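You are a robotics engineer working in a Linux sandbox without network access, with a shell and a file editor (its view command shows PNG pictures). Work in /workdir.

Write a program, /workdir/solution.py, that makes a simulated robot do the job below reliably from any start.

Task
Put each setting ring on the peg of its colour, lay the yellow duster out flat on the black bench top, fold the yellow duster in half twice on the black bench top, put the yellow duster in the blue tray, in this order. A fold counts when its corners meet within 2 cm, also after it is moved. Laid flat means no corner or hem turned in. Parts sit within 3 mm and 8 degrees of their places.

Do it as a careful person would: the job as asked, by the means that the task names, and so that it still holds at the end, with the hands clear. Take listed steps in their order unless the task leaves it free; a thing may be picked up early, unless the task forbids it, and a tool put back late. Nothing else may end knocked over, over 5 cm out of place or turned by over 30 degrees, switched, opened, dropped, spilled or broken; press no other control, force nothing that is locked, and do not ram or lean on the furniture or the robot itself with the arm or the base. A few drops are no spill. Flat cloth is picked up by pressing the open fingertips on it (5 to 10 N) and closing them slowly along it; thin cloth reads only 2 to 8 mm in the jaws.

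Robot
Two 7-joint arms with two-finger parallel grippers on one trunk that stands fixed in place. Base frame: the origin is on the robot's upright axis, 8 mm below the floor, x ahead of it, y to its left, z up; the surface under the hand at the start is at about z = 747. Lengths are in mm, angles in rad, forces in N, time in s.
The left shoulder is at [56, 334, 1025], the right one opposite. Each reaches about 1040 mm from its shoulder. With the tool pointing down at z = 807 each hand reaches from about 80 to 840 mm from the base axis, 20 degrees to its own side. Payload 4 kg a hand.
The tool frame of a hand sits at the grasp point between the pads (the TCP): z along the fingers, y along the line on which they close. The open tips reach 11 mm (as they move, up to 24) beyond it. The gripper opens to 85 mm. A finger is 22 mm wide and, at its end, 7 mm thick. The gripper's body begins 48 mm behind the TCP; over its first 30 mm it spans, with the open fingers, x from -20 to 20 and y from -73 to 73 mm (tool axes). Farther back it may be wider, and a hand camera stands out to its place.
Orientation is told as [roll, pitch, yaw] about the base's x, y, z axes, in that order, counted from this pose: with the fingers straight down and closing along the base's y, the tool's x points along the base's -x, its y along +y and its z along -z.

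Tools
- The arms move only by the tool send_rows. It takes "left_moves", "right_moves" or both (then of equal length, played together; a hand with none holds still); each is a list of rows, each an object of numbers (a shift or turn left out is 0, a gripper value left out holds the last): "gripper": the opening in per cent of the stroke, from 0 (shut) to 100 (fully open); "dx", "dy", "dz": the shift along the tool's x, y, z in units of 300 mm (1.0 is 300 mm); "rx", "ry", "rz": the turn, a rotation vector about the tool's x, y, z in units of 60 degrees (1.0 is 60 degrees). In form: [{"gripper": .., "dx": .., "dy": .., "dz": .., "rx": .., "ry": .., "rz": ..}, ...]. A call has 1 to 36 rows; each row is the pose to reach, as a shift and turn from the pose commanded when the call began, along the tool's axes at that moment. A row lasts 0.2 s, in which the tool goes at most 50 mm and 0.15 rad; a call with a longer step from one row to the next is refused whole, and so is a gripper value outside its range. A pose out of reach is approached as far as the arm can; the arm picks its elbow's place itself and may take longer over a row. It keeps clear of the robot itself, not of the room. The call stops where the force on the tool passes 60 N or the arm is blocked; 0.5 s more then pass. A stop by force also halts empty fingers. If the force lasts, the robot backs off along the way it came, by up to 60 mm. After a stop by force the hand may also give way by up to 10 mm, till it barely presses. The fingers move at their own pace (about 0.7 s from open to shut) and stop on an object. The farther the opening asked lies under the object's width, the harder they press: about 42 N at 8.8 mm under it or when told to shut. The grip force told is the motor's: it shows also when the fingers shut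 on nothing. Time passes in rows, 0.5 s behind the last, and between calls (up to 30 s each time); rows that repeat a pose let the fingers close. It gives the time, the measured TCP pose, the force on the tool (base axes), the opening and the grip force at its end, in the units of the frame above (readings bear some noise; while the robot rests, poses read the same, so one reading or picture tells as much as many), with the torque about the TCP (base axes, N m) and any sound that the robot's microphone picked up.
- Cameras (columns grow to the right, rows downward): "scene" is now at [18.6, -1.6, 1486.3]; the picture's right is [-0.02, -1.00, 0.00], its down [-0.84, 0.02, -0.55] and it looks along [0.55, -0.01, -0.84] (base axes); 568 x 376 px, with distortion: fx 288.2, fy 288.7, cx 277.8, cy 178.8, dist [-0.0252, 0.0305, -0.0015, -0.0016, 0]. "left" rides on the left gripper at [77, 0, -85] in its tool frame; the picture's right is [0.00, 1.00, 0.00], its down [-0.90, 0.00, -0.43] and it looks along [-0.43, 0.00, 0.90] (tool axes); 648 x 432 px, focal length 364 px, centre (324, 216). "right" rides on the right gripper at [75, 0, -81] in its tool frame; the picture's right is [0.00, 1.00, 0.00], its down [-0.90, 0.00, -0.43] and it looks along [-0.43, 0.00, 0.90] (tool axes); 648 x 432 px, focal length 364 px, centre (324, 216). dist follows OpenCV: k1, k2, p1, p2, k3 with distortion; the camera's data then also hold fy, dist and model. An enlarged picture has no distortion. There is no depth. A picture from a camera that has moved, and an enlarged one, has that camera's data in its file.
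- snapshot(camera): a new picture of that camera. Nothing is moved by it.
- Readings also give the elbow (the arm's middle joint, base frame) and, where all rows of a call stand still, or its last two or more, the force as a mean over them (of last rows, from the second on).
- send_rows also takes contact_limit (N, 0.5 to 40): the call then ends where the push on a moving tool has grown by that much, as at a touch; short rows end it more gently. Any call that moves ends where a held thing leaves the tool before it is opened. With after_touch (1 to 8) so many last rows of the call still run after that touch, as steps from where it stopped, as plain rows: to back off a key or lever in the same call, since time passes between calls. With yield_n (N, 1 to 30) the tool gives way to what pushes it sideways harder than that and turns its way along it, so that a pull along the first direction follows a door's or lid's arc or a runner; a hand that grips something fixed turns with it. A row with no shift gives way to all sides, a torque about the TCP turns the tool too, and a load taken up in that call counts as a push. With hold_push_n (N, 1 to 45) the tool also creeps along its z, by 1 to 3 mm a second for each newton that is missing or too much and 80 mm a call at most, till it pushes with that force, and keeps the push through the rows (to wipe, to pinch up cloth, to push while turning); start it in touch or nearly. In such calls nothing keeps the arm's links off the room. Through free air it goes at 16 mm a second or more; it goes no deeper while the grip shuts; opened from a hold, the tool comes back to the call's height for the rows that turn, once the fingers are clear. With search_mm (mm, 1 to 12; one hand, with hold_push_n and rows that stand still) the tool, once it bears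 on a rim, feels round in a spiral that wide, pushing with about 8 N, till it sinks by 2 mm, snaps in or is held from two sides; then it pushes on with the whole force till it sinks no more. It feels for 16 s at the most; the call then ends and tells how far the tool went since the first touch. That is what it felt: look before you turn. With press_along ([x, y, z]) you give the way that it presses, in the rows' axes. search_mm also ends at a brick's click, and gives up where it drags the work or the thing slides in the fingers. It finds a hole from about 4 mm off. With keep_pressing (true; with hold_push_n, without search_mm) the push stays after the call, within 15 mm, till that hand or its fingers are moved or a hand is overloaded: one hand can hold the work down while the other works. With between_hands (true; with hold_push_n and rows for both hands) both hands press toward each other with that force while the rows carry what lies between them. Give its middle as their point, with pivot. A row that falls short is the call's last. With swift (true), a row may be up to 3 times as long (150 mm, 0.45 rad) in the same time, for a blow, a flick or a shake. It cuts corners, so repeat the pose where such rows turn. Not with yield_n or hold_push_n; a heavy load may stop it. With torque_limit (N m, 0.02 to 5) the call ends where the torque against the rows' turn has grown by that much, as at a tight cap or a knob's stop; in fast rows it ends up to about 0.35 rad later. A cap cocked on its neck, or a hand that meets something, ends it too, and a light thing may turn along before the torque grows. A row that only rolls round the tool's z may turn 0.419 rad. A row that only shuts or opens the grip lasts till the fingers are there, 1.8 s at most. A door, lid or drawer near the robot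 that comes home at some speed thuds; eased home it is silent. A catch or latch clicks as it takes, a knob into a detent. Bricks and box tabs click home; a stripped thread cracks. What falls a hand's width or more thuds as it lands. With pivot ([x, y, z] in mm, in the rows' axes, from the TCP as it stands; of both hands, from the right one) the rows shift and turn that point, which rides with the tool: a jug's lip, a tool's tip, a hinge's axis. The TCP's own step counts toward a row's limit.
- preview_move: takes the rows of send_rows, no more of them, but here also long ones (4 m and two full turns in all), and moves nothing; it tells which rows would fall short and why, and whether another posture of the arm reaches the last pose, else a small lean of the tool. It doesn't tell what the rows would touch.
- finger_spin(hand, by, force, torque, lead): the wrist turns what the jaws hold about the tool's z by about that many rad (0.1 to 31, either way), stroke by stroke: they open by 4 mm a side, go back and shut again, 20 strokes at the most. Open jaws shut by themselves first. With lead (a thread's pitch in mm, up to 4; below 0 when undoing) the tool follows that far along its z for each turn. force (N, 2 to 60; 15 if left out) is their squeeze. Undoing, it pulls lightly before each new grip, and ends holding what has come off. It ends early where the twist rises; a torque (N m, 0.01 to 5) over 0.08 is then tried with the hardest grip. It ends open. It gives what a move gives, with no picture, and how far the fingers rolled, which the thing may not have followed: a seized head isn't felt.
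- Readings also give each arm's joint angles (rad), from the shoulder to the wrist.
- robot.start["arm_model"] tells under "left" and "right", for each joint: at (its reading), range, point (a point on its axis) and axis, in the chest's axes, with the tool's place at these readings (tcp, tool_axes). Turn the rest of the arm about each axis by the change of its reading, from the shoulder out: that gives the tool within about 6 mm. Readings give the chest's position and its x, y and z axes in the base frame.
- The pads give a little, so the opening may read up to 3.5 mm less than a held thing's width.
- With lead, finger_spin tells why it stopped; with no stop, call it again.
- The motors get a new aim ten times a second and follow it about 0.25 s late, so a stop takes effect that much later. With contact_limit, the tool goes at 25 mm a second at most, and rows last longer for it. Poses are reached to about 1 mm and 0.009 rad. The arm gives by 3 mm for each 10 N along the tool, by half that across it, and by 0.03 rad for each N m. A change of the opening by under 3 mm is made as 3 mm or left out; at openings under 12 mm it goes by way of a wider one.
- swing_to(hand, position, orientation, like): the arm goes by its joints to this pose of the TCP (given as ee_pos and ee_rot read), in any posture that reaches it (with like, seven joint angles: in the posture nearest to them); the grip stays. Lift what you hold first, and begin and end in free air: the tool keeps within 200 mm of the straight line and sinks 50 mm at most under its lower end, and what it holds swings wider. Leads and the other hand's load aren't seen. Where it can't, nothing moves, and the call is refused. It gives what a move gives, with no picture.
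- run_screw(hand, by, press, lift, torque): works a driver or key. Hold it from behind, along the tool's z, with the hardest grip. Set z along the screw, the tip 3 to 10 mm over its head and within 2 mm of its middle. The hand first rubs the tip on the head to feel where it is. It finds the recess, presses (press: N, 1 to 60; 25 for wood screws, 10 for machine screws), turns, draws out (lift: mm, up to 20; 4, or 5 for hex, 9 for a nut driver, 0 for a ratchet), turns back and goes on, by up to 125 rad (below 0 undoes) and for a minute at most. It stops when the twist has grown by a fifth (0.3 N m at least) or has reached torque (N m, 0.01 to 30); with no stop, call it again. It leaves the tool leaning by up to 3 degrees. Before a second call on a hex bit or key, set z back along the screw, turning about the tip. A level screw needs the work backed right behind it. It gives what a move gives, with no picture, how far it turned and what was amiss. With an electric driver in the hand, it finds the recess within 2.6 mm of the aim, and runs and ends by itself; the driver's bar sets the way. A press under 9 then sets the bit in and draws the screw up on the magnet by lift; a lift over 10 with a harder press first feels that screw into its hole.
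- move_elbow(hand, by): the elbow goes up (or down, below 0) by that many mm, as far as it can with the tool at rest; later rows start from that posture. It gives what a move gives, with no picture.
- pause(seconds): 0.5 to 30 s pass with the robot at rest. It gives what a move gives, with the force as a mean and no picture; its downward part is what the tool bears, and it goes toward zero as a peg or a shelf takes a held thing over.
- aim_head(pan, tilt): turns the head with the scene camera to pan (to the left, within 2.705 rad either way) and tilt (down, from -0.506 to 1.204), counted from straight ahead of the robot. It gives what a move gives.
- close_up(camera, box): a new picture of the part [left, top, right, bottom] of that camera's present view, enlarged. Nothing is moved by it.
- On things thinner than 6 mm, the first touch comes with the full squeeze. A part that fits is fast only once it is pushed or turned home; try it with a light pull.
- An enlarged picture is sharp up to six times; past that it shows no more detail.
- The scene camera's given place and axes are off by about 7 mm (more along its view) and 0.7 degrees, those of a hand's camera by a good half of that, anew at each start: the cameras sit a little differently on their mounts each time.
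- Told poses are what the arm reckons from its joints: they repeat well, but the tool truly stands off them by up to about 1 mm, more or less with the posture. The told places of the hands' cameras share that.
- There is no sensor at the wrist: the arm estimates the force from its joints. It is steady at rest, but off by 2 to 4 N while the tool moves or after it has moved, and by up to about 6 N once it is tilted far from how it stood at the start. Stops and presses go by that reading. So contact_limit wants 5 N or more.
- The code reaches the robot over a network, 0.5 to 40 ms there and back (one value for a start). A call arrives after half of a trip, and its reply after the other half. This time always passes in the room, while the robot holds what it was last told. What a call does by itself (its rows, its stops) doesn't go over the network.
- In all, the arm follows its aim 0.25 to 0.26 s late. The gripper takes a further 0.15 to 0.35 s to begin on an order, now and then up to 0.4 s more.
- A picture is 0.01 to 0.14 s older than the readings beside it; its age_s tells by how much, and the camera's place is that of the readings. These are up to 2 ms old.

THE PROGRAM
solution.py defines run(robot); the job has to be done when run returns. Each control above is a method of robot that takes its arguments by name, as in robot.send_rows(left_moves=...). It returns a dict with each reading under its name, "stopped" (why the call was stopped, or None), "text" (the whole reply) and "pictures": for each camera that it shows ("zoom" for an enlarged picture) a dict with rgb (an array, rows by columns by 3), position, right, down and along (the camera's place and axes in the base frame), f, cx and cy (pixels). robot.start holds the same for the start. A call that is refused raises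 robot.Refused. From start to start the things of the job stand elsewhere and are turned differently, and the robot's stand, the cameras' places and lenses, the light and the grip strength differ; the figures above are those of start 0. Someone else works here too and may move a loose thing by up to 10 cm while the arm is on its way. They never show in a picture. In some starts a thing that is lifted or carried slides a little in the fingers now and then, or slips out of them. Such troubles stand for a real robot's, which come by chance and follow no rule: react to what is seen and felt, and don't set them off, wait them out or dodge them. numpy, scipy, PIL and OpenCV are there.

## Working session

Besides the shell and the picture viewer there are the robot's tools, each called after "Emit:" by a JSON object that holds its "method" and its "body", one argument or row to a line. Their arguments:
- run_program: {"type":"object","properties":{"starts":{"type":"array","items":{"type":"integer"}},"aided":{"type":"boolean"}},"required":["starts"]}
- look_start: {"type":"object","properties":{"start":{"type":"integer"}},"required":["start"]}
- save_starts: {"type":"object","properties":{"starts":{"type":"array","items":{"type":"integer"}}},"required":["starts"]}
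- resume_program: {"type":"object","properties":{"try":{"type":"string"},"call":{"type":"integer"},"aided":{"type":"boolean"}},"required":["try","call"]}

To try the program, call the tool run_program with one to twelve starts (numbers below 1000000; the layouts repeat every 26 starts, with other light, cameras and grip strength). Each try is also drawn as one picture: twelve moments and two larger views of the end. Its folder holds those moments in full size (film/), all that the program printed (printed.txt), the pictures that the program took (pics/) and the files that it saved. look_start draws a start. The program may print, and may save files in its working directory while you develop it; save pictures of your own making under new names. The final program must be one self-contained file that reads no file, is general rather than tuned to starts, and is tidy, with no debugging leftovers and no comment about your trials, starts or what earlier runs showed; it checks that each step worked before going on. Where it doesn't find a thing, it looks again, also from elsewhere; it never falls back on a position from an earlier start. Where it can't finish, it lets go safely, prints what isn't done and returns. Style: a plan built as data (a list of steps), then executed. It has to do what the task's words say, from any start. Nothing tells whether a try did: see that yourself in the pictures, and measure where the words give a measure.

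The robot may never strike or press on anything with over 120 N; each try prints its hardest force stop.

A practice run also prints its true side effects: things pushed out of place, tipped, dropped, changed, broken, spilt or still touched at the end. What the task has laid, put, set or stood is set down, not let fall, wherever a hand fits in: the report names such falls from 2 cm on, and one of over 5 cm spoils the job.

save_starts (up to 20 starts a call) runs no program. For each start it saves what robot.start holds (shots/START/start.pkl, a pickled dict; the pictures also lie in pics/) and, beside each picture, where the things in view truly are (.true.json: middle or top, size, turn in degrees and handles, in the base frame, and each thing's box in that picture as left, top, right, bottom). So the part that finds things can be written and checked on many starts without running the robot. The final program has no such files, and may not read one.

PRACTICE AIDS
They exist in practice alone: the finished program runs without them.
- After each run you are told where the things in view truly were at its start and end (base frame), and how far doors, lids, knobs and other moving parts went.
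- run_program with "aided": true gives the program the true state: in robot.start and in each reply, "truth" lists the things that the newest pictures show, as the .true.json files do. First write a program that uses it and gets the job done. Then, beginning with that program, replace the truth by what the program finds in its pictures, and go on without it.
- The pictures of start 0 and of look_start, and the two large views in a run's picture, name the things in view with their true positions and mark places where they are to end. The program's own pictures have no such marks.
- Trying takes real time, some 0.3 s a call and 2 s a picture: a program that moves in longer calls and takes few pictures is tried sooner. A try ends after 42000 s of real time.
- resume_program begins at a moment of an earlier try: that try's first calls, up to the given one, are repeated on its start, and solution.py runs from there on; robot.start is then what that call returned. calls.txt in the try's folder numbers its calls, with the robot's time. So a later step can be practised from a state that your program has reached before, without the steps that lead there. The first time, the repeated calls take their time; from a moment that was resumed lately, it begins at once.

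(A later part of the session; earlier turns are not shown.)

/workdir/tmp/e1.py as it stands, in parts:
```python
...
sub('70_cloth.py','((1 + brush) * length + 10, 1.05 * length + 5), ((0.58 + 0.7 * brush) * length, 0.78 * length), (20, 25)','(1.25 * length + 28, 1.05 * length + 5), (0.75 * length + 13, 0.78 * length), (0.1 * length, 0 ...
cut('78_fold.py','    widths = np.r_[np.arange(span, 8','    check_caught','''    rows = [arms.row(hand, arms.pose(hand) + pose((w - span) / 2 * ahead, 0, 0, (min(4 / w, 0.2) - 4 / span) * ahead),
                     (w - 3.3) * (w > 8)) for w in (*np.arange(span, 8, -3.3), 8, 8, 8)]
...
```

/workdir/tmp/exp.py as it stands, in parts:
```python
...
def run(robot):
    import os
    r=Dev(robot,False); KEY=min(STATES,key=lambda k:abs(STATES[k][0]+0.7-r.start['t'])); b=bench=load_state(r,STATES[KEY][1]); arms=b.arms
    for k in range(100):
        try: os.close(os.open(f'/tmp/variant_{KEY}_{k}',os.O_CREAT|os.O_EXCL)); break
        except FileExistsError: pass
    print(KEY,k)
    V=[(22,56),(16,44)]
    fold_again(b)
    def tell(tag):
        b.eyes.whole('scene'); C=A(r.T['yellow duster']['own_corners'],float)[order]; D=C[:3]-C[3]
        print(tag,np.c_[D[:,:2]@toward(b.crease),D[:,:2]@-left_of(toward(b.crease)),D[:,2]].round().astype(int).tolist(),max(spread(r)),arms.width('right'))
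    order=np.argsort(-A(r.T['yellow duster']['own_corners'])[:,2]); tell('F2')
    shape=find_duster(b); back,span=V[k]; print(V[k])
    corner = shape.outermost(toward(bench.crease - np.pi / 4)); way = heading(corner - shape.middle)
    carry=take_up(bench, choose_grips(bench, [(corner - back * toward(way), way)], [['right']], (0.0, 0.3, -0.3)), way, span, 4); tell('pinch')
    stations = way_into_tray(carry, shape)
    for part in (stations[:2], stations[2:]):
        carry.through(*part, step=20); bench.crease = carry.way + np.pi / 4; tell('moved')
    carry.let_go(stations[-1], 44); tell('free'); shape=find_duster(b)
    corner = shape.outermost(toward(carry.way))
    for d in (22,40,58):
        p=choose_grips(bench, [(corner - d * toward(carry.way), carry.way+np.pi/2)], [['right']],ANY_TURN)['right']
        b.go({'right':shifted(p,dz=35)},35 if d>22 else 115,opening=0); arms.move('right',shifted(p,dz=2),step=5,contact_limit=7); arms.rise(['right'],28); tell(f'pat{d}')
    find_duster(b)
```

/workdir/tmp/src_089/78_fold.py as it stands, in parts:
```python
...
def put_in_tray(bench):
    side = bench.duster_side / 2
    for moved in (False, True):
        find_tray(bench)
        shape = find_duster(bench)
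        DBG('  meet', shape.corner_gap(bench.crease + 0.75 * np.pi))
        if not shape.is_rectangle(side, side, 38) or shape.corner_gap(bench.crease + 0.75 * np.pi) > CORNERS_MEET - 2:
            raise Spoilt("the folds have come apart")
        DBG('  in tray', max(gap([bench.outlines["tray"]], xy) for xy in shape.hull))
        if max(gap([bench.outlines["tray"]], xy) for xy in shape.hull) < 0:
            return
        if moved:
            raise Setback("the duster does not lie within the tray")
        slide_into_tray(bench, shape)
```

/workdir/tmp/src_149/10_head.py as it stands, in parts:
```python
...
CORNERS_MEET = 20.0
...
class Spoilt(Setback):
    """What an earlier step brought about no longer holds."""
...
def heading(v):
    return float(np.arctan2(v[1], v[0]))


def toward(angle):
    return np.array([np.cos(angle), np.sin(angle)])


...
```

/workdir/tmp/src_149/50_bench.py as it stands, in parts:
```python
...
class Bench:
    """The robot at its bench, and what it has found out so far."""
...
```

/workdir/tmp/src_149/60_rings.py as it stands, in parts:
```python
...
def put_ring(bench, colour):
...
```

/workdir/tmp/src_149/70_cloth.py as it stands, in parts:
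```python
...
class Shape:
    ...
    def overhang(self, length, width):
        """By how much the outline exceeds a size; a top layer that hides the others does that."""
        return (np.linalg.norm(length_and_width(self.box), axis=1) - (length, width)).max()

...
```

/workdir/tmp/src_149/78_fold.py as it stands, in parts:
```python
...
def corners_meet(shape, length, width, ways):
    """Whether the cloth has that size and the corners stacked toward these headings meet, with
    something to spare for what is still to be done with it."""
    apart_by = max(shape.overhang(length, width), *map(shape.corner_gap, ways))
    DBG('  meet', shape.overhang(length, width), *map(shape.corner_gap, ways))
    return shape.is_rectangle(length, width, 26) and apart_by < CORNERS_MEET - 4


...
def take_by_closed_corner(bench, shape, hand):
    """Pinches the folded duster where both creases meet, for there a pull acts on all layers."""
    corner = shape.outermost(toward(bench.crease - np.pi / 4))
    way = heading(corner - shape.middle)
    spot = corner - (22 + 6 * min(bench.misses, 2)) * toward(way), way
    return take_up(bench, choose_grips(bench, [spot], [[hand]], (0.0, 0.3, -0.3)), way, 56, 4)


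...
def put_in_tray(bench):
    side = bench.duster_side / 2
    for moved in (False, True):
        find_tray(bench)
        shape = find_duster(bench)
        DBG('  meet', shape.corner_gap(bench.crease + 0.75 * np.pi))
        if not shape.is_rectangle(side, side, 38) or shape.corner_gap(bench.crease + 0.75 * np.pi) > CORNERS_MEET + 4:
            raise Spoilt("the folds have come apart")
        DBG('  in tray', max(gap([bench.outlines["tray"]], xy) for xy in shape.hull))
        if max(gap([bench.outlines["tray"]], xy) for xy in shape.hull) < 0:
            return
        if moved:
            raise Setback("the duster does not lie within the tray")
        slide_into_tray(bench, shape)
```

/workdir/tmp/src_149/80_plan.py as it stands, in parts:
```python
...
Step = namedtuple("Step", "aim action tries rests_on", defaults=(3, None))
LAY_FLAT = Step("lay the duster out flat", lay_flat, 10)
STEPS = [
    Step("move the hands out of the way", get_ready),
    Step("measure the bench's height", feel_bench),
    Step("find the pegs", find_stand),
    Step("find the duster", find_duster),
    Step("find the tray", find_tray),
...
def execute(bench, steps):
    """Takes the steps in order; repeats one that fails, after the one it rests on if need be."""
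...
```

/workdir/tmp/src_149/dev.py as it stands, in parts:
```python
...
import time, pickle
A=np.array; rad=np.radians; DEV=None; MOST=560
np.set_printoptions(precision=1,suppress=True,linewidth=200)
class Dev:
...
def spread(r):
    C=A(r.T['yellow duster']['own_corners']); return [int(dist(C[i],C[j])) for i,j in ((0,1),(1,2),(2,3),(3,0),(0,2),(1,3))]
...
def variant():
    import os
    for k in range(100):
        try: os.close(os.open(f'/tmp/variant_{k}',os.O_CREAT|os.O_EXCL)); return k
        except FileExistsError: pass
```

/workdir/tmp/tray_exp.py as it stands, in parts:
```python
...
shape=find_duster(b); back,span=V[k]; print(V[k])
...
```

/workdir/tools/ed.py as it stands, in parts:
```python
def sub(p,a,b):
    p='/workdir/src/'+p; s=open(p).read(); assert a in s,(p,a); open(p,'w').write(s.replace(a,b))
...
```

Emit:
{"method": "resume_program", "body": {
  "try": "143_start135",
  "call": 195,
  "aided": true
}}

```text
start 135: the program ran to its end; ended at 418 s after 50 calls; force stops 0; side effects: none; picture: runs/151_start135/film.png
truly, at the start (base frame, mm): wooden peg stand middle [687.0, 196.0, 763.0], turned 122.0 degrees; white-banded setting ring middle [386.0, 174.0, 751.0], turned -158.0 degrees; blue-banded setting ring middle [613.0, -3.0, 751.0], turned -176.0 degrees; green-banded setting ring middle [560.0, 192.0, 751.0], turned -94.0 degrees; red-banded setting ring middle [574.0, 353.0, 751.0], turned 134.0 degrees; yellow duster middle [712.0, -58.0, 762.0], its own corners [[628.0, -46.0, 745.0], [660.0, -179.0, 744.0], [759.0, -29.0, 744.0], [649.0, 37.0, 744.0]], 25% lying open; black bench top top [658.0, -97.0, 744.0], turned -88.0 degrees; tray top [694.0, -447.0, 748.0], turned -123.0 degrees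; blue tray middle [694.0, -447.0, 756.0], turned -123.0 degrees
truly, at the end (base frame, mm): wooden peg stand middle [686.0, 197.0, 763.0], turned 122.0 degrees; white-banded setting ring middle [732.0, 125.0, 769.0], turned -155.0 degrees; blue-banded setting ring middle [705.0, 167.0, 769.0], turned -171.0 degrees; green-banded setting ring middle [675.0, 213.0, 769.0], turned -95.0 degrees; red-banded setting ring middle [644.0, 264.0, 769.0], turned 119.0 degrees; yellow duster middle [690.0, -444.0, 751.0], its own corners [[659.0, -329.0, 760.0], [652.0, -332.0, 754.0], [655.0, -330.0, 752.0], [661.0, -327.0, 748.0]], 26% lying open; black bench top top [658.0, -97.0, 744.0], turned -88.0 degrees; tray top [694.0, -447.0, 748.0], turned -123.0 degrees; brass thumb nut middle [397.0, 671.0, 752.0], turned -88.0 degrees; blue push knob middle [390.0, 741.0, 757.0], turned -88.0 degrees
143_start135:195 1
F2 [[-5, -1, 12], [-6, 9, 4], [-3, 5, 3]] 13 34.1
(16, 44)
pinch [[-4, 1, 12], [-5, 9, 4], [-3, 5, 4]] 12 2.9
moved [[-4, 2, 11], [-5, 10, 4], [-2, 5, 4]] 11 2.9
moved [[-2, 2, 11], [-5, 9, 5], [-3, 6, 4]] 11 2.9
free [[-2, 2, 11], [-5, 9, 5], [-3, 6, 4]] 11 43.7
pat22 [[-1, 3, 12], [-5, 9, 6], [-3, 6, 4]] 12 0.0
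pat40 [[-1, 3, 12], [-5, 9, 6], [-3, 6, 4]] 12 0.0
pat58 [[-1, 3, 12], [-5, 9, 6], [-3, 6, 4]] 12 0.0
```

```bash
cd /workdir && export PYTHONPATH=$PYTHONPATH:tools && python3 - <<'E'
from ed import *
sub('78_fold.py','max(shape.overhang(length, width), *map(shape.corner_gap, ways))\n','max(shape.overhang(length, width) - 1, *map(shape.corner_gap, ways))\n')
sub('78_fold.py','apart_by < CORNERS_MEET - 4','apart_by < CORNERS_MEET - 7')
sub('78_fold.py','> CORNERS_MEET + 4','> CORNERS_MEET - 2')
sub('78_fold.py','corner - (22 + 6 * min(bench.misses, 2)) * toward(way), way','corner - back * toward(way), way')
sub('78_fold.py','    way = heading(corner - shape.middle)\n','    way, back = heading(corner - shape.middle), 17 + 6 * min(bench.misses, 3)\n')
sub('78_fold.py','way, 56, 4)','way, 2 * back + 12, 4)')
E
python3 - <<'E' | tools/res.sh 149_start131 $(ls runs/149_start131/state*.txt | head -1 | grep -o '[0-9]*\.txt' | cut -c1-3)
print('''b.seated={'white'}; b.head=None
try: put_ring(b,'blue')
except Setback as e: print(e)
print(b.seated)''')
E
```

```text
(no output)
```

Emit:
{"method": "resume_program", "body": {
  "try": "143_start131",
  "call": 64,
  "aided": true
}}

```text
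start 131: the program crashed; ended at 209 s after 78 calls; force stops 0; side effects: none; picture: runs/152_start131/film.png
truly, at the start (base frame, mm): wooden peg stand middle [647.0, 88.0, 763.0], turned -159.0 degrees; white-banded setting ring middle [449.0, 249.0, 751.0], turned -54.0 degrees; blue-banded setting ring middle [354.0, 320.0, 751.0], turned 133.0 degrees; green-banded setting ring middle [613.0, 334.0, 751.0], turned -107.0 degrees; red-banded setting ring middle [864.0, 133.0, 751.0], turned 12.0 degrees; yellow duster middle [693.0, -189.0, 766.0], its own corners [[619.0, -131.0, 745.0], [582.0, -246.0, 745.0], [770.0, -194.0, 746.0], [721.0, -86.0, 745.0]], 23% lying open; black bench top top [629.0, -133.0, 744.0], turned -92.0 degrees; tray top [598.0, -478.0, 748.0], turned -122.0 degrees; orange rubber stop middle [548.0, 596.0, 752.0], turned -92.0 degrees; brass thumb nut middle [613.0, 593.0, 752.0], turned -92.0 degrees; brass thumb nut middle [678.0, 591.0, 752.0], turned -92.0 degrees; blue tray middle [598.0, -478.0, 756.0], turned -122.0 degrees; brass thumb nut middle [420.0, 651.0, 752.0], turned -92.0 degrees; black clamp bar middle [646.0, 657.0, 749.0], turned -93.0 degrees
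truly, at the end (base frame, mm): 
Traceback (most recent call last):
  File "solution.py", line 2028, in run
    try: put_ring(b,'blue')
         ~~~~~~~~^^^^^^^^^^
  File "solution.py", line 1162, in put_ring
    ring, hold = hover_over_ring(bench, colour)
                 ~~~~~~~~~~~~~~~^^^^^^^^^^^^^^^
  File "solution.py", line 944, in hover_over_ring
    if dist(first_view.ground(pixel, top), ring.xy) < 12 and first_view.error is bench.overview.error:
                                                                                 ^^^^^^^^^^^^^^^^^^^^
AttributeError: 'NoneType' object has no attribute 'error'
```

```bash
cd /workdir && grep -A9 'stray' runs/152_start131/log.txt | cut -c1-190; tail -3 runs/152_start131/log.txt | cut -c1-150; sed -i 's/MOST=560/MOST=760/' src/dev.py; tools/exp.sh <<'X'
def run(robot):
    r=Dev(robot,False); b=Bench(r); todo=[variant()%2]
    def forced(b):
        if todo and todo.pop(): print('forced',spread(r)); raise Spoilt('forced')
    execute(b,STEPS[:-1]+[Step('forced',forced,3,LAY_FLAT),STEPS[-1]])
    if r.T: print(spread(r))
X
```

```text
#49 stray [865.1 133. ] [36.1 35.8] 111.36
>> 50 send_ 16 3s t176.9 | l [329.2, 399.1, 1032.3] y-180 F[1.0, -1.9, -0.9] w85.1 e335 j0.2
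>> 51 close_up {'camera': 'scene', 'box': [189, 153, 369, 272]}
>> 52 close_up {'camera': 'scene', 'box': [140, 108, 261, 188]}
>> 53 send_ 1 1s t177.9 | l [329.9, 398.7, 1032.0] y-180 F[0.8, -1.78, -0.83] w85.1 e335 j0.2
>> 54 send_ 10 2s t181.2 | l [614.3, 334.4, 868.2] y-180 F[-1.4, -0.6, 0.0] w85.1 e320 j0.1
>> 55 snapshot {'camera': 'left'}
>> 56 send_ 3 1s t182.4 | l [617.0, 334.8, 868.0] y-180 F[-0.2, -0.6, 1.0] w85.1 e320 j0.1
>> 57 snapshot {'camera': 'left'}
#57 stray [617.  333.8] [30.4 30.2] 206.92
>> 58 send_ 10 2s t185.7 | l [330.5, 399.7, 1029.0] y-180 F[0.5, -0.6, -0.2] w85.1 e334 j0.2
>> 59 close_up {'camera': 'scene', 'box': [94, 153, 272, 271]}
>> 60 send_ 1 1s t186.6 | l [330.4, 399.8, 1029.1] y-180 F[0.46, -0.55, -0.22] w85.1 e334 j0.2
>> 61 send_ 6 1s t188.3 | l [353.9, 324.8, 867.1] y179 F[0.7, -0.6, -1.2] w85.1 e331 j0.0
>> 62 snapshot {'camera': 'left'}
>> 63 send_ 3 1s t189.5 | l [353.7, 324.2, 867.6] y179 F[0.2, -1.0, -0.2] w85.1 e331 j0.0
>> 64 snapshot {'camera': 'left'}
#64 stray [353.5 323.7] [30.2 17.2] 302.61
>> 65 send_ 9 2s t191.9 | l [353.6, 323.4, 818.4] y135 F[0.6, -0.8, 0.2] w55.2 e338 j0.7
>> 66 send_ 12 2s t194.8 | l [354.0, 324.4, 772.8] y135 F[-1.2, 0.2, -0.3] w55.2 e337 j0.7
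>> 67 send_ 3 2s t196.5 | l [354.0, 323.9, 773.0] y135 F[-0.6, 0.35, 0.43] w29.7 e337 j0.7
>> 68 send_ 6 2s t198.2 | l [359.7, 317.1, 782.1] y136 F[-0.9, -0.4, -0.1] w29.7 e188 j0.4
>> 69 send_ 4 2s t199.9 | l [359.9, 317.7, 770.5] y135 F[-1.3, -0.3, 1.5] w29.7 e187 j0.4 stopped in row 4 (left hand): the force on the tool changed by as much as was asked; the commanded p
>> 70 send_ 1 1s t201.0 | l [359.9, 317.7, 770.5] y135 F[-1.12, -0.32, 1.3] w45.5 e187 j0.4
>> 71 send_ 3 1s t202.1 | l [359.8, 317.4, 815.8] y135 F[-0.1, -2.1, 0.2] w45.5 e199 j0.4
>> 72 send_ 11 2s t204.8 | l [330.7, 399.8, 1029.8] y180 F[-1.6, -1.3, 0.8] w45.5 e341 j0.2
>> 73 close_up {'camera': 'scene', 'box': [140, 108, 261, 188]}
>> 76 snapshot {'camera': 'left'}
>> 77 send_ 4 1s t209.1 | l [358.9, 315.6, 798.5] y177 F[0.1, 0.5, 0.8] w45.5 e294 j0.3
>> 78 snapshot {'camera': 'left'}
```

Emit:
{"method": "run_program", "body": {
  "starts": [156,157,158,159,160,163,164,165,166,167,169,171],
  "aided": true
}}

```text
start 156: the program crashed; ended at 1696 s after 761 calls; force stops 0; side effects: gc cloth is still touched; picture: runs/153_start156/film.png
truly, at the start (base frame, mm): wooden peg stand middle [696.0, 267.0, 761.0], turned 75.0 degrees; white-banded setting ring middle [662.0, 454.0, 749.0], turned 118.0 degrees; blue-banded setting ring middle [471.0, 411.0, 749.0], turned -167.0 degrees; green-banded setting ring middle [348.0, 120.0, 749.0], turned -132.0 degrees; red-banded setting ring middle [406.0, 462.0, 749.0], turned -8.0 degrees; yellow duster middle [745.0, -39.0, 764.0], its own corners [[665.0, 9.0, 743.0], [665.0, -128.0, 743.0], [812.0, -10.0, 768.0], [707.0, 97.0, 743.0]], 23% lying open; black bench top top [636.0, -14.0, 742.0], turned -86.0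 degrees; tray top [559.0, -272.0, 746.0], turned -99.0 degrees; blue tray middle [559.0, -272.0, 754.0], turned -99.0 degrees
truly, at the end (base frame, mm): wooden peg stand middle [694.0, 265.0, 761.0], turned 75.0 degrees; white-banded setting ring middle [671.0, 183.0, 767.0], turned -96.0 degrees; blue-banded setting ring middle [685.0, 231.0, 767.0], turned -140.0 degrees; green-banded setting ring middle [699.0, 285.0, 767.0], turned -59.0 degrees; red-banded setting ring middle [715.0, 342.0, 767.0], turned 1.0 degrees; yellow duster middle [413.0, 102.0, 744.0], its own corners [[576.0, 293.0, 746.0], [252.0, 256.0, 747.0], [273.0, -81.0, 755.0], [591.0, -55.0, 764.0]], 95% lying open; black bench top top [636.0, -14.0, 742.0], turned -86.0 degrees; tray top [583.0, -253.0, 746.0], turned -97.0 degrees; blue tray middle [583.0, -253.0, 754.0], turned -97.0 degrees
# 45 Could not put the white ring on its peg this time: the white ring has shifted in the fingers
# 63 Could not put the white ring on its peg this time: the white ring has shifted in the fingers
# 239 Could not fold the duster in half again this time: the corners of the second fold do not meet
# 273 Could not lay the duster out flat this time: the duster slipped out of the fingers
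# 288 Could not lay the duster out flat this time: the duster slipped out of the fingers
# 303 Could not lay the duster out flat this time: the duster slipped out of the fingers
# 551 Could not put the duster in the tray this time: the duster does not lie within the tray
forced [15, 54, 48, 13, 56, 15]
# 581 Could not forced this time: forced
# 643 Could not lay the duster out flat this time: the fingers did not catch the cloth
# 653 Could not lay the duster out flat this time: the fingers did not catch the cloth
# 664 Could not lay the duster out flat this time: the duster slipped out of the fingers
dev guard

start 157: the program ran to its end; ended at 1380 s after 697 calls; force stops 0; side effects: none; picture: runs/153_start157/film.png
truly, at the start (base frame, mm): wooden peg stand middle [647.0, 88.0, 760.0], turned -159.0 degrees; white-banded setting ring middle [449.0, 249.0, 748.0], turned -54.0 degrees; blue-banded setting ring middle [354.0, 320.0, 748.0], turned 133.0 degrees; green-banded setting ring middle [613.0, 334.0, 748.0], turned -107.0 degrees; red-banded setting ring middle [864.0, 133.0, 748.0], turned 12.0 degrees; yellow duster middle [693.0, -189.0, 763.0], its own corners [[619.0, -131.0, 742.0], [582.0, -246.0, 742.0], [770.0, -194.0, 743.0], [721.0, -86.0, 742.0]], 23% lying open; black bench top top [629.0, -133.0, 741.0], turned -92.0 degrees; tray top [598.0, -478.0, 745.0], turned -122.0 degrees; blue tray middle [598.0, -478.0, 753.0], turned -122.0 degrees
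truly, at the end (base frame, mm): wooden peg stand middle [648.0, 87.0, 760.0], turned -159.0 degrees; white-banded setting ring middle [727.0, 118.0, 766.0], turned -58.0 degrees; blue-banded setting ring middle [681.0, 100.0, 766.0], turned 76.0 degrees; green-banded setting ring middle [629.0, 80.0, 766.0], turned 75.0 degrees; red-banded setting ring middle [573.0, 58.0, 766.0], turned 1.0 degrees; yellow duster middle [598.0, -482.0, 749.0], its own corners [[565.0, -371.0, 766.0], [571.0, -366.0, 746.0], [569.0, -367.0, 750.0], [567.0, -372.0, 761.0]], 26% lying open; black bench top top [629.0, -133.0, 741.0], turned -92.0 degrees; tray top [598.0, -478.0, 745.0], turned -122.0 degrees; brass thumb nut middle [420.0, 651.0, 749.0], turned -92.0 degrees; blue tray middle [598.0, -478.0, 753.0], turned -122.0 degrees; blue push knob middle [418.0, 721.0, 754.0], turned -92.0 degrees; brass thumb nut middle [613.0, 593.0, 749.0], turned -92.0 degrees
# 73 Could not put the green ring on its peg this time: stopped in row 5 (left hand): the held thing left the tool; the commanded pose is now the measured one
forced [5, 4, 14, 13, 7, 12]
# 366 Could not forced this time: forced
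All steps are done.
[21, 4, 12, 5, 16, 16]

start 158: the program ran to its end; ended at 1084 s after 550 calls; force stops 0; side effects: none; picture: runs/153_start158/film.png
truly, at the start (base frame, mm): wooden peg stand middle [708.0, 314.0, 761.0], turned 77.0 degrees; white-banded setting ring middle [381.0, 311.0, 749.0], turned 66.0 degrees; blue-banded setting ring middle [580.0, 163.0, 749.0], turned 99.0 degrees; green-banded setting ring middle [480.0, 262.0, 749.0], turned 164.0 degrees; red-banded setting ring middle [471.0, 157.0, 749.0], turned 156.0 degrees; yellow duster middle [744.0, 46.0, 766.0], its own corners [[683.0, 96.0, 746.0], [650.0, -27.0, 743.0], [785.0, 75.0, 815.0], [795.0, 161.0, 743.0]], 22% lying open; black bench top top [672.0, -27.0, 742.0], turned -86.0 degrees; tray top [607.0, -284.0, 746.0], turned -85.0 degrees; blue tray middle [607.0, -284.0, 755.0], turned -85.0 degrees
truly, at the end (base frame, mm): wooden peg stand middle [708.0, 313.0, 761.0], turned 77.0 degrees; white-banded setting ring middle [689.0, 230.0, 767.0], turned 102.0 degrees; blue-banded setting ring middle [701.0, 279.0, 767.0], turned -166.0 degrees; green-banded setting ring middle [712.0, 332.0, 767.0], turned -152.0 degrees; red-banded setting ring middle [726.0, 391.0, 767.0], turned -146.0 degrees; yellow duster middle [610.0, -273.0, 752.0], its own corners [[527.0, -184.0, 749.0], [527.0, -191.0, 754.0], [522.0, -191.0, 752.0], [527.0, -190.0, 750.0]], 25% lying open; black bench top top [672.0, -27.0, 742.0], turned -86.0 degrees; tray top [607.0, -284.0, 746.0], turned -85.0 degrees; blue tray middle [607.0, -284.0, 755.0], turned -85.0 degrees; brass thumb nut middle [374.0, 727.0, 750.0], turned -86.0 degrees
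# 68 Could not put the blue ring on its peg this time: the blue ring has shifted in the fingers
# 153 Could not lay the duster out flat this time: the fingers did not catch the cloth
# 165 Could not lay the duster out flat this time: the duster slipped out of the fingers
# 285 Could not fold the duster in half again this time: the corners of the second fold do not meet
All steps are done.
[8, 5, 5, 6, 9, 4]

start 159: the program ran to its end; ended at 1591 s after 710 calls; force stops 0; side effects: none; picture: runs/153_start159/film.png
truly, at the start (base frame, mm): wooden peg stand middle [649.0, 282.0, 758.0], turned 119.0 degrees; white-banded setting ring middle [493.0, 508.0, 746.0], turned 89.0 degrees; blue-banded setting ring middle [476.0, 345.0, 746.0], turned 65.0 degrees; green-banded setting ring middle [618.0, 474.0, 746.0], turned 40.0 degrees; red-banded setting ring middle [414.0, 344.0, 746.0], turned 134.0 degrees; yellow duster middle [741.0, -23.0, 761.0], its own corners [[682.0, 19.0, 740.0], [662.0, -119.0, 740.0], [776.0, 4.0, 800.0], [758.0, 110.0, 740.0]], 20% lying open; black bench top top [639.0, 21.0, 739.0], turned -92.0 degrees; tray top [576.0, -284.0, 743.0], turned -91.0 degrees; blue tray middle [576.0, -284.0, 752.0], turned -91.0 degrees; orange rubber stop middle [553.0, 749.0, 748.0], turned -92.0 degrees; brass thumb nut middle [618.0, 747.0, 747.0], turned -92.0 degrees
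truly, at the end (base frame, mm): wooden peg stand middle [648.0, 282.0, 758.0], turned 119.0 degrees; white-banded setting ring middle [690.0, 208.0, 764.0], turned 49.0 degrees; blue-banded setting ring middle [665.0, 252.0, 764.0], turned 39.0 degrees; green-banded setting ring middle [638.0, 300.0, 764.0], turned 5.0 degrees; red-banded setting ring middle [609.0, 353.0, 764.0], turned 116.0 degrees; yellow duster middle [587.0, -273.0, 748.0], its own corners [[506.0, -182.0, 747.0], [506.0, -186.0, 752.0], [511.0, -185.0, 752.0], [510.0, -183.0, 744.0]], 26% lying open; black bench top top [639.0, 21.0, 739.0], turned -92.0 degrees; tray top [577.0, -284.0, 743.0], turned -91.0 degrees; blue tray middle [577.0, -284.0, 752.0], turned -91.0 degrees
# 138 Could not lay the duster out flat this time: the duster slipped out of the fingers
# 150 Could not lay the duster out flat this time: the duster slipped out of the fingers
# 165 Could not lay the duster out flat this time: the duster slipped out of the fingers
# 301 Could not lay the duster out flat this time: the duster slipped out of the fingers
forced [11, 5, 9, 10, 15, 8]
# 534 Could not forced this time: forced
# 545 Could not lay the duster out flat this time: the duster slipped out of the fingers
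# 560 Could not lay the duster out flat this time: the duster slipped out of the fingers
All steps are done.
[6, 5, 8, 5, 7, 9]

start 160: the program ran to its end; ended at 945 s after 484 calls; force stops 0; side effects: none; picture: runs/153_start160/film.png
truly, at the start (base frame, mm): wooden peg stand middle [756.0, 307.0, 753.0], turned -103.0 degrees; white-banded setting ring middle [636.0, 167.0, 741.0], turned 34.0 degrees; blue-banded setting ring middle [582.0, 121.0, 741.0], turned -87.0 degrees; green-banded setting ring middle [509.0, 41.0, 741.0], turned 97.0 degrees; red-banded setting ring middle [538.0, 317.0, 741.0], turned -87.0 degrees; yellow duster middle [734.0, -12.0, 755.0], its own corners [[618.0, 13.0, 735.0], [682.0, -128.0, 735.0], [766.0, 18.0, 791.0], [691.0, 137.0, 756.0]], 22% lying open; black bench top top [691.0, -23.0, 734.0], turned -84.0 degrees; tray top [611.0, -299.0, 738.0], turned -86.0 degrees; blue tray middle [611.0, -299.0, 746.0], turned -86.0 degrees
truly, at the end (base frame, mm): wooden peg stand middle [756.0, 307.0, 753.0], turned -103.0 degrees; white-banded setting ring middle [776.0, 390.0, 759.0], turned 90.0 degrees; blue-banded setting ring middle [764.0, 341.0, 759.0], turned -25.0 degrees; green-banded setting ring middle [752.0, 288.0, 759.0], turned -153.0 degrees; red-banded setting ring middle [739.0, 229.0, 759.0], turned -54.0 degrees; yellow duster middle [613.0, -297.0, 744.0], its own corners [[529.0, -210.0, 742.0], [532.0, -215.0, 749.0], [525.0, -215.0, 749.0], [527.0, -217.0, 741.0]], 24% lying open; black bench top top [691.0, -23.0, 734.0], turned -84.0 degrees; tray top [611.0, -299.0, 738.0], turned -86.0 degrees; blue tray middle [611.0, -299.0, 746.0], turned -86.0 degrees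; brass thumb nut middle [376.0, 724.0, 742.0], turned -84.0 degrees; orange rubber stop middle [510.0, 687.0, 742.0], turned -84.0 degrees
# 78 Could not put the green ring on its peg this time: the green ring has shifted in the fingers
forced [6, 3, 5, 6, 6, 6]
# 253 Could not forced this time: forced
# 262 Could not lay the duster out flat this time: the duster slipped out of the fingers
# 301 Could not lay the duster out flat this time: the fingers did not catch the cloth
All steps are done.
[9, 7, 8, 7, 9, 9]

start 163: the program ran to its end; ended at 783 s after 438 calls; force stops 0; side effects: none; picture: runs/153_start163/film.png
truly, at the start (base frame, mm): wooden peg stand middle [637.0, 271.0, 759.0], turned 76.0 degrees; white-banded setting ring middle [523.0, -100.0, 747.0], turned 31.0 degrees; blue-banded setting ring middle [463.0, 214.0, 747.0], turned 151.0 degrees; green-banded setting ring middle [651.0, 96.0, 747.0], turned 114.0 degrees; red-banded setting ring middle [400.0, 47.0, 747.0], turned 10.0 degrees; yellow duster middle [773.0, -85.0, 758.0], its own corners [[706.0, -46.0, 740.0], [678.0, -180.0, 740.0], [849.0, -76.0, 740.0], [750.0, 38.0, 740.0]], 26% lying open; black bench top top [650.0, -135.0, 740.0], turned -92.0 degrees; tray top [686.0, -510.0, 744.0], turned -107.0 degrees
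truly, at the end (base frame, mm): wooden peg stand middle [635.0, 271.0, 759.0], turned 76.0 degrees; white-banded setting ring middle [615.0, 189.0, 765.0], turned 7.0 degrees; blue-banded setting ring middle [627.0, 237.0, 765.0], turned -156.0 degrees; green-banded setting ring middle [640.0, 290.0, 765.0], turned 173.0 degrees; red-banded setting ring middle [654.0, 348.0, 765.0], turned 89.0 degrees; yellow duster middle [692.0, -515.0, 749.0], its own corners [[632.0, -408.0, 754.0], [631.0, -419.0, 748.0], [633.0, -408.0, 744.0], [647.0, -408.0, 750.0]], 26% lying open; black bench top top [650.0, -135.0, 740.0], turned -92.0 degrees; tray top [686.0, -510.0, 744.0], turned -107.0 degrees; brass thumb nut middle [431.0, 646.0, 748.0], turned -92.0 degrees; blue push knob middle [428.0, 716.0, 753.0], turned -92.0 degrees; brass thumb nut middle [625.0, 591.0, 748.0], turned -92.0 degrees
# 97 Could not put the red ring on its peg this time: the red ring has shifted in the fingers
# 114 Could not put the red ring on its peg this time: stopped in row 5 (left hand): the held thing left the tool; the commanded pose is now the measured one
# 289 Could not put the duster in the tray this time: the folds have come apart
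All steps are done.
[12, 11, 15, 15, 10, 19]

start 164: the program crashed; ended at 1740 s after 761 calls; force stops 0; side effects: none; picture: runs/153_start164/film.png
truly, at the start (base frame, mm): wooden peg stand middle [624.0, 130.0, 756.0], turned -124.0 degrees; white-banded setting ring middle [511.0, 290.0, 744.0], turned -84.0 degrees; blue-banded setting ring middle [461.0, 189.0, 744.0], turned 108.0 degrees; green-banded setting ring middle [716.0, 340.0, 744.0], turned -166.0 degrees; red-banded setting ring middle [413.0, 70.0, 744.0], turned -103.0 degrees; yellow duster middle [774.0, -171.0, 755.0], its own corners [[715.0, -105.0, 739.0], [644.0, -203.0, 738.0], [850.0, -207.0, 738.0], [871.0, -85.0, 738.0]], 28% lying open; black bench top top [651.0, -173.0, 737.0], turned -96.0 degrees; tray top [638.0, -469.0, 741.0], turned -127.0 degrees; blue tray middle [638.0, -469.0, 749.0], turned -127.0 degrees
truly, at the end (base frame, mm): wooden peg stand middle [623.0, 131.0, 756.0], turned -124.0 degrees; white-banded setting ring middle [671.0, 201.0, 762.0], turned -57.0 degrees; blue-banded setting ring middle [643.0, 159.0, 762.0], turned 145.0 degrees; green-banded setting ring middle [612.0, 114.0, 762.0], turned -154.0 degrees; red-banded setting ring middle [578.0, 64.0, 762.0], turned -54.0 degrees; yellow duster middle [458.0, -156.0, 743.0], its own corners [[255.0, -72.0, 745.0], [584.0, -90.0, 752.0], [533.0, -96.0, 755.0], [556.0, -89.0, 743.0]], 34% lying open; black bench top top [651.0, -173.0, 737.0], turned -96.0 degrees; tray top [638.0, -469.0, 741.0], turned -127.0 degrees; brass thumb nut middle [486.0, 622.0, 745.0], turned -96.0 degrees; blue tray middle [638.0, -469.0, 749.0], turned -127.0 degrees; orange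 rubber stop middle [611.0, 559.0, 745.0], turned -96.0 degrees; blue push knob middle [488.0, 692.0, 750.0], turned -96.0 degrees
# 140 Could not lay the duster out flat this time: stopped in row 15 (right hand): the held thing left the tool; the commanded pose is now the measured one
# 151 Could not lay the duster out flat this time: the fingers did not catch the cloth
# 271 Could not lay the duster out flat this time: the duster slipped out of the fingers
# 280 Could not lay the duster out flat this time: the fingers met something above the cloth
# 435 Could not fold the duster in half again this time: the corners of the second fold do not meet
# 470 Could not lay the duster out flat this time: the duster slipped out of the fingers
# 485 Could not lay the duster out flat this time: the duster slipped out of the fingers
# 726 Could not fold the duster in half again this time: the corners of the second fold do not meet
# 759 Could not lay the duster out flat this time: the fingers did not catch the cloth
dev guard

start 165: the program ran to its end; ended at 479 s after 265 calls; force stops 0; side effects: none; picture: runs/153_start165/film.png
truly, at the start (base frame, mm): wooden peg stand middle [788.0, 282.0, 753.0], turned 131.0 degrees; white-banded setting ring middle [579.0, 310.0, 741.0], turned -133.0 degrees; blue-banded setting ring middle [624.0, 371.0, 741.0], turned 71.0 degrees; green-banded setting ring middle [483.0, 405.0, 741.0], turned -122.0 degrees; red-banded setting ring middle [524.0, -19.0, 741.0], turned 67.0 degrees; yellow duster middle [706.0, -18.0, 754.0], its own corners [[628.0, 49.0, 735.0], [592.0, -69.0, 735.0], [768.0, -20.0, 735.0], [783.0, 56.0, 739.0]], 25% lying open; black bench top top [627.0, -67.0, 734.0],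 turned -88.0 degrees; tray top [510.0, -389.0, 738.0], turned -57.0 degrees; blue tray middle [510.0, -389.0, 747.0], turned -57.0 degrees; brass thumb nut middle [556.0, 656.0, 742.0], turned -88.0 degrees; orange rubber stop middle [491.0, 654.0, 743.0], turned -88.0 degrees; brass thumb nut middle [621.0, 658.0, 742.0], turned -88.0 degrees
truly, at the end (base frame, mm): wooden peg stand middle [789.0, 282.0, 753.0], turned 131.0 degrees; white-banded setting ring middle [845.0, 218.0, 759.0], turned -145.0 degrees; blue-banded setting ring middle [813.0, 256.0, 759.0], turned 56.0 degrees; green-banded setting ring middle [776.0, 298.0, 759.0], turned -139.0 degrees; red-banded setting ring middle [737.0, 342.0, 759.0], turned 100.0 degrees; yellow duster middle [495.0, -391.0, 742.0], its own corners [[508.0, -274.0, 743.0], [501.0, -273.0, 741.0], [508.0, -271.0, 740.0], [510.0, -273.0, 739.0]], 26% lying open; black bench top top [627.0, -67.0, 734.0], turned -88.0 degrees; tray top [510.0, -389.0, 738.0], turned -57.0 degrees; blue tray middle [510.0, -389.0, 747.0], turned -57.0 degrees; brass thumb nut middle [360.0, 699.0, 742.0], turned -88.0 degrees; orange rubber stop middle [491.0, 654.0, 743.0], turned -88.0 degrees
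# 115 Could not lay the duster out flat this time: the duster slipped out of the fingers
All steps are done.
[7, 7, 3, 4, 4, 9]

start 166: the program ran to its end; ended at 1036 s after 530 calls; force stops 0; side effects: none; picture: runs/153_start166/film.png
truly, at the start (base frame, mm): wooden peg stand middle [558.0, 244.0, 753.0], turned -180.0 degrees; white-banded setting ring middle [577.0, 385.0, 741.0], turned -27.0 degrees; blue-banded setting ring middle [492.0, 14.0, 741.0], turned 60.0 degrees; green-banded setting ring middle [714.0, 307.0, 741.0], turned -79.0 degrees; red-banded setting ring middle [550.0, 140.0, 741.0], turned 39.0 degrees; yellow duster middle [778.0, -69.0, 753.0], its own corners [[692.0, -46.0, 734.0], [706.0, -173.0, 734.0], [837.0, -49.0, 780.0], [783.0, 42.0, 740.0]], 23% lying open; black bench top top [635.0, -117.0, 734.0], turned -94.0 degrees; tray top [637.0, -435.0, 738.0], turned -96.0 degrees; blue tray middle [637.0, -435.0, 746.0], turned -96.0 degrees
truly, at the end (base frame, mm): wooden peg stand middle [555.0, 244.0, 753.0], turned -180.0 degrees; white-banded setting ring middle [640.0, 244.0, 759.0], turned -41.0 degrees; blue-banded setting ring middle [590.0, 244.0, 759.0], turned 87.0 degrees; green-banded setting ring middle [535.0, 244.0, 759.0], turned -87.0 degrees; red-banded setting ring middle [475.0, 244.0, 759.0], turned 55.0 degrees; yellow duster middle [651.0, -436.0, 743.0], its own corners [[583.0, -337.0, 742.0], [584.0, -335.0, 739.0], [583.0, -340.0, 743.0], [595.0, -360.0, 743.0]], 25% lying open; black bench top top [635.0, -117.0, 734.0], turned -94.0 degrees; tray top [637.0, -435.0, 738.0], turned -96.0 degrees; brass thumb nut middle [454.0, 673.0, 742.0], turned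 -94.0 degrees; blue tray middle [637.0, -435.0, 746.0], turned -96.0 degrees
forced [7, 3, 3, 6, 5, 6]
# 246 Could not forced this time: forced
# 360 Could not fold the duster in half again this time: the corners of the second fold do not meet
All steps are done.
[3, 6, 23, 25, 3, 27]

start 167: the program crashed; ended at 1661 s after 761 calls; force stops 0; side effects: none; picture: runs/153_start167/film.png
truly, at the start (base frame, mm): wooden peg stand middle [682.0, 263.0, 767.0], turned 68.0 degrees; white-banded setting ring middle [506.0, 71.0, 755.0], turned 10.0 degrees; blue-banded setting ring middle [537.0, -95.0, 755.0], turned 19.0 degrees; green-banded setting ring middle [564.0, 229.0, 755.0], turned 72.0 degrees; red-banded setting ring middle [603.0, 61.0, 755.0], turned -93.0 degrees; yellow duster middle [796.0, -115.0, 767.0], its own corners [[716.0, -72.0, 749.0], [719.0, -225.0, 749.0], [886.0, -114.0, 749.0], [744.0, -24.0, 749.0]], 27% lying open; black bench top top [647.0, -167.0, 748.0], turned -95.0 degrees; tray top [555.0, -392.0, 752.0], turned -100.0 degrees; blue tray middle [555.0, -392.0, 760.0], turned -100.0 degrees
truly, at the end (base frame, mm): wooden peg stand middle [682.0, 262.0, 767.0], turned 68.0 degrees; white-banded setting ring middle [650.0, 183.0, 773.0], turned 72.0 degrees; blue-banded setting ring middle [669.0, 229.0, 773.0], turned 92.0 degrees; green-banded setting ring middle [689.0, 280.0, 773.0], turned 108.0 degrees; red-banded setting ring middle [711.0, 336.0, 773.0], turned -43.0 degrees; yellow duster middle [420.0, -36.0, 764.0], its own corners [[391.0, 6.0, 751.0], [569.0, -4.0, 755.0], [500.0, -122.0, 761.0], [348.0, 34.0, 749.0]], 29% lying open; black bench top top [647.0, -167.0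, 748.0], turned -95.0 degrees; tray top [544.0, -398.0, 752.0], turned -102.0 degrees; blue tray middle [544.0, -398.0, 760.0], turned -102.0 degrees; brass thumb nut middle [481.0, 627.0, 756.0], turned -95.0 degrees; orange rubber stop middle [606.0, 565.0, 756.0], turned -95.0 degrees; blue push knob middle [483.0, 697.0, 761.0], turned -95.0 degrees
forced [5, 7, 9, 11, 11, 7]
# 216 Could not forced this time: forced
# 251 Could not lay the duster out flat this time: the duster slipped out of the fingers
# 288 Could not lay the duster out flat this time: the fingers did not catch the cloth
# 425 Could not fold the duster in half again this time: the corners of the second fold do not meet
# 459 Could not lay the duster out flat this time: the duster slipped out of the fingers
# 471 Could not lay the duster out flat this time: the fingers did not catch the cloth
# 680 Could not put the duster in the tray this time: the duster does not lie within the tray
# 693 Could not put the duster in the tray this time: the fingers did not catch the cloth
# 701 Could not put the duster in the tray this time: the duster lies out of the hands' reach
# 757 Could not lay the duster out flat this time: stopped in row 12 (right hand): the held thing left the tool; the commanded pose is now the measured one
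dev guard

start 169: the program ran to its end; ended at 902 s after 445 calls; force stops 0; side effects: none; picture: runs/153_start169/film.png
truly, at the start (base frame, mm): wooden peg stand middle [698.0, 140.0, 761.0], turned -162.0 degrees; white-banded setting ring middle [560.0, 312.0, 749.0], turned 52.0 degrees; blue-banded setting ring middle [517.0, 112.0, 749.0], turned 46.0 degrees; green-banded setting ring middle [679.0, 366.0, 749.0], turned 80.0 degrees; red-banded setting ring middle [490.0, 339.0, 749.0], turned -130.0 degrees; yellow duster middle [702.0, -101.0, 760.0], its own corners [[639.0, -11.0, 743.0], [596.0, -147.0, 743.0], [782.0, -119.0, 744.0], [683.0, 5.0, 743.0]], 24% lying open; black bench top top [643.0, -55.0, 742.0], turned -94.0 degrees; tray top [621.0, -309.0, 746.0], turned -96.0 degrees; orange rubber stop middle [579.0, 676.0, 751.0], turned -94.0 degrees; blue tray middle [621.0, -309.0, 755.0], turned -96.0 degrees; brass thumb nut middle [643.0, 672.0, 750.0], turned -94.0 degrees; brass thumb nut middle [708.0, 668.0, 750.0], turned -94.0 degrees
truly, at the end (base frame, mm): wooden peg stand middle [697.0, 141.0, 761.0], turned -162.0 degrees; white-banded setting ring middle [778.0, 167.0, 767.0], turned 41.0 degrees; blue-banded setting ring middle [730.0, 152.0, 767.0], turned 55.0 degrees; green-banded setting ring middle [678.0, 135.0, 767.0], turned 60.0 degrees; red-banded setting ring middle [621.0, 116.0, 767.0], turned -148.0 degrees; yellow duster middle [626.0, -306.0, 753.0], its own corners [[556.0, -214.0, 755.0], [554.0, -216.0, 754.0], [553.0, -207.0, 755.0], [557.0, -206.0, 747.0]], 24% lying open; black bench top top [643.0, -55.0, 742.0], turned -94.0 degrees; tray top [621.0, -309.0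, 746.0], turned -96.0 degrees; blue tray middle [621.0, -309.0, 755.0], turned -96.0 degrees; brass thumb nut middle [452.0, 734.0, 750.0], turned -94.0 degrees
# 95 Could not put the red ring on its peg this time: stopped in row 6 (left hand): the held thing left the tool; the commanded pose is now the measured one
# 177 Could not lay the duster out flat this time: swing_to was refused: it found no way there; nothing moved
# 296 Could not put the duster in the tray this time: the folds have come apart
All steps are done.
[3, 9, 9, 11, 7, 12]

start 171: the program ran to its end; ended at 523 s after 292 calls; force stops 0; side effects: none; picture: runs/153_start171/film.png
truly, at the start (base frame, mm): wooden peg stand middle [697.0, 156.0, 766.0], turned -121.0 degrees; white-banded setting ring middle [588.0, 272.0, 754.0], turned -135.0 degrees; blue-banded setting ring middle [775.0, 367.0, 754.0], turned 157.0 degrees; green-banded setting ring middle [689.0, 320.0, 754.0], turned -107.0 degrees; red-banded setting ring middle [486.0, 267.0, 754.0], turned 147.0 degrees; yellow duster middle [761.0, -96.0, 770.0], its own corners [[685.0, -15.0, 748.0], [666.0, -175.0, 748.0], [821.0, -80.0, 779.0], [776.0, 17.0, 748.0]], 20% lying open; black bench top top [712.0, -90.0, 747.0], turned -94.0 degrees; tray top [717.0, -410.0, 751.0], turned -88.0 degrees; blue tray middle [717.0, -410.0, 760.0], turned -88.0 degrees
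truly, at the end (base frame, mm): wooden peg stand middle [695.0, 156.0, 766.0], turned -122.0 degrees; white-banded setting ring middle [740.0, 228.0, 772.0], turned -103.0 degrees; blue-banded setting ring middle [714.0, 185.0, 772.0], turned 155.0 degrees; green-banded setting ring middle [685.0, 139.0, 772.0], turned -87.0 degrees; red-banded setting ring middle [653.0, 88.0, 772.0], turned 168.0 degrees; yellow duster middle [717.0, -415.0, 758.0], its own corners [[634.0, -330.0, 753.0], [634.0, -338.0, 757.0], [634.0, -325.0, 757.0], [639.0, -325.0, 753.0]], 24% lying open; black bench top top [712.0, -90.0, 747.0], turned -94.0 degrees; tray top [717.0, -410.0, 751.0], turned -88.0 degrees; brass thumb nut middle [520.0, 698.0, 755.0], turned -94.0 degrees
# 61 Could not put the blue ring on its peg this time: stopped in row 7 (left hand): the held thing left the tool; the commanded pose is now the measured one
All steps are done.
[8, 13, 6, 7, 6, 14]
```

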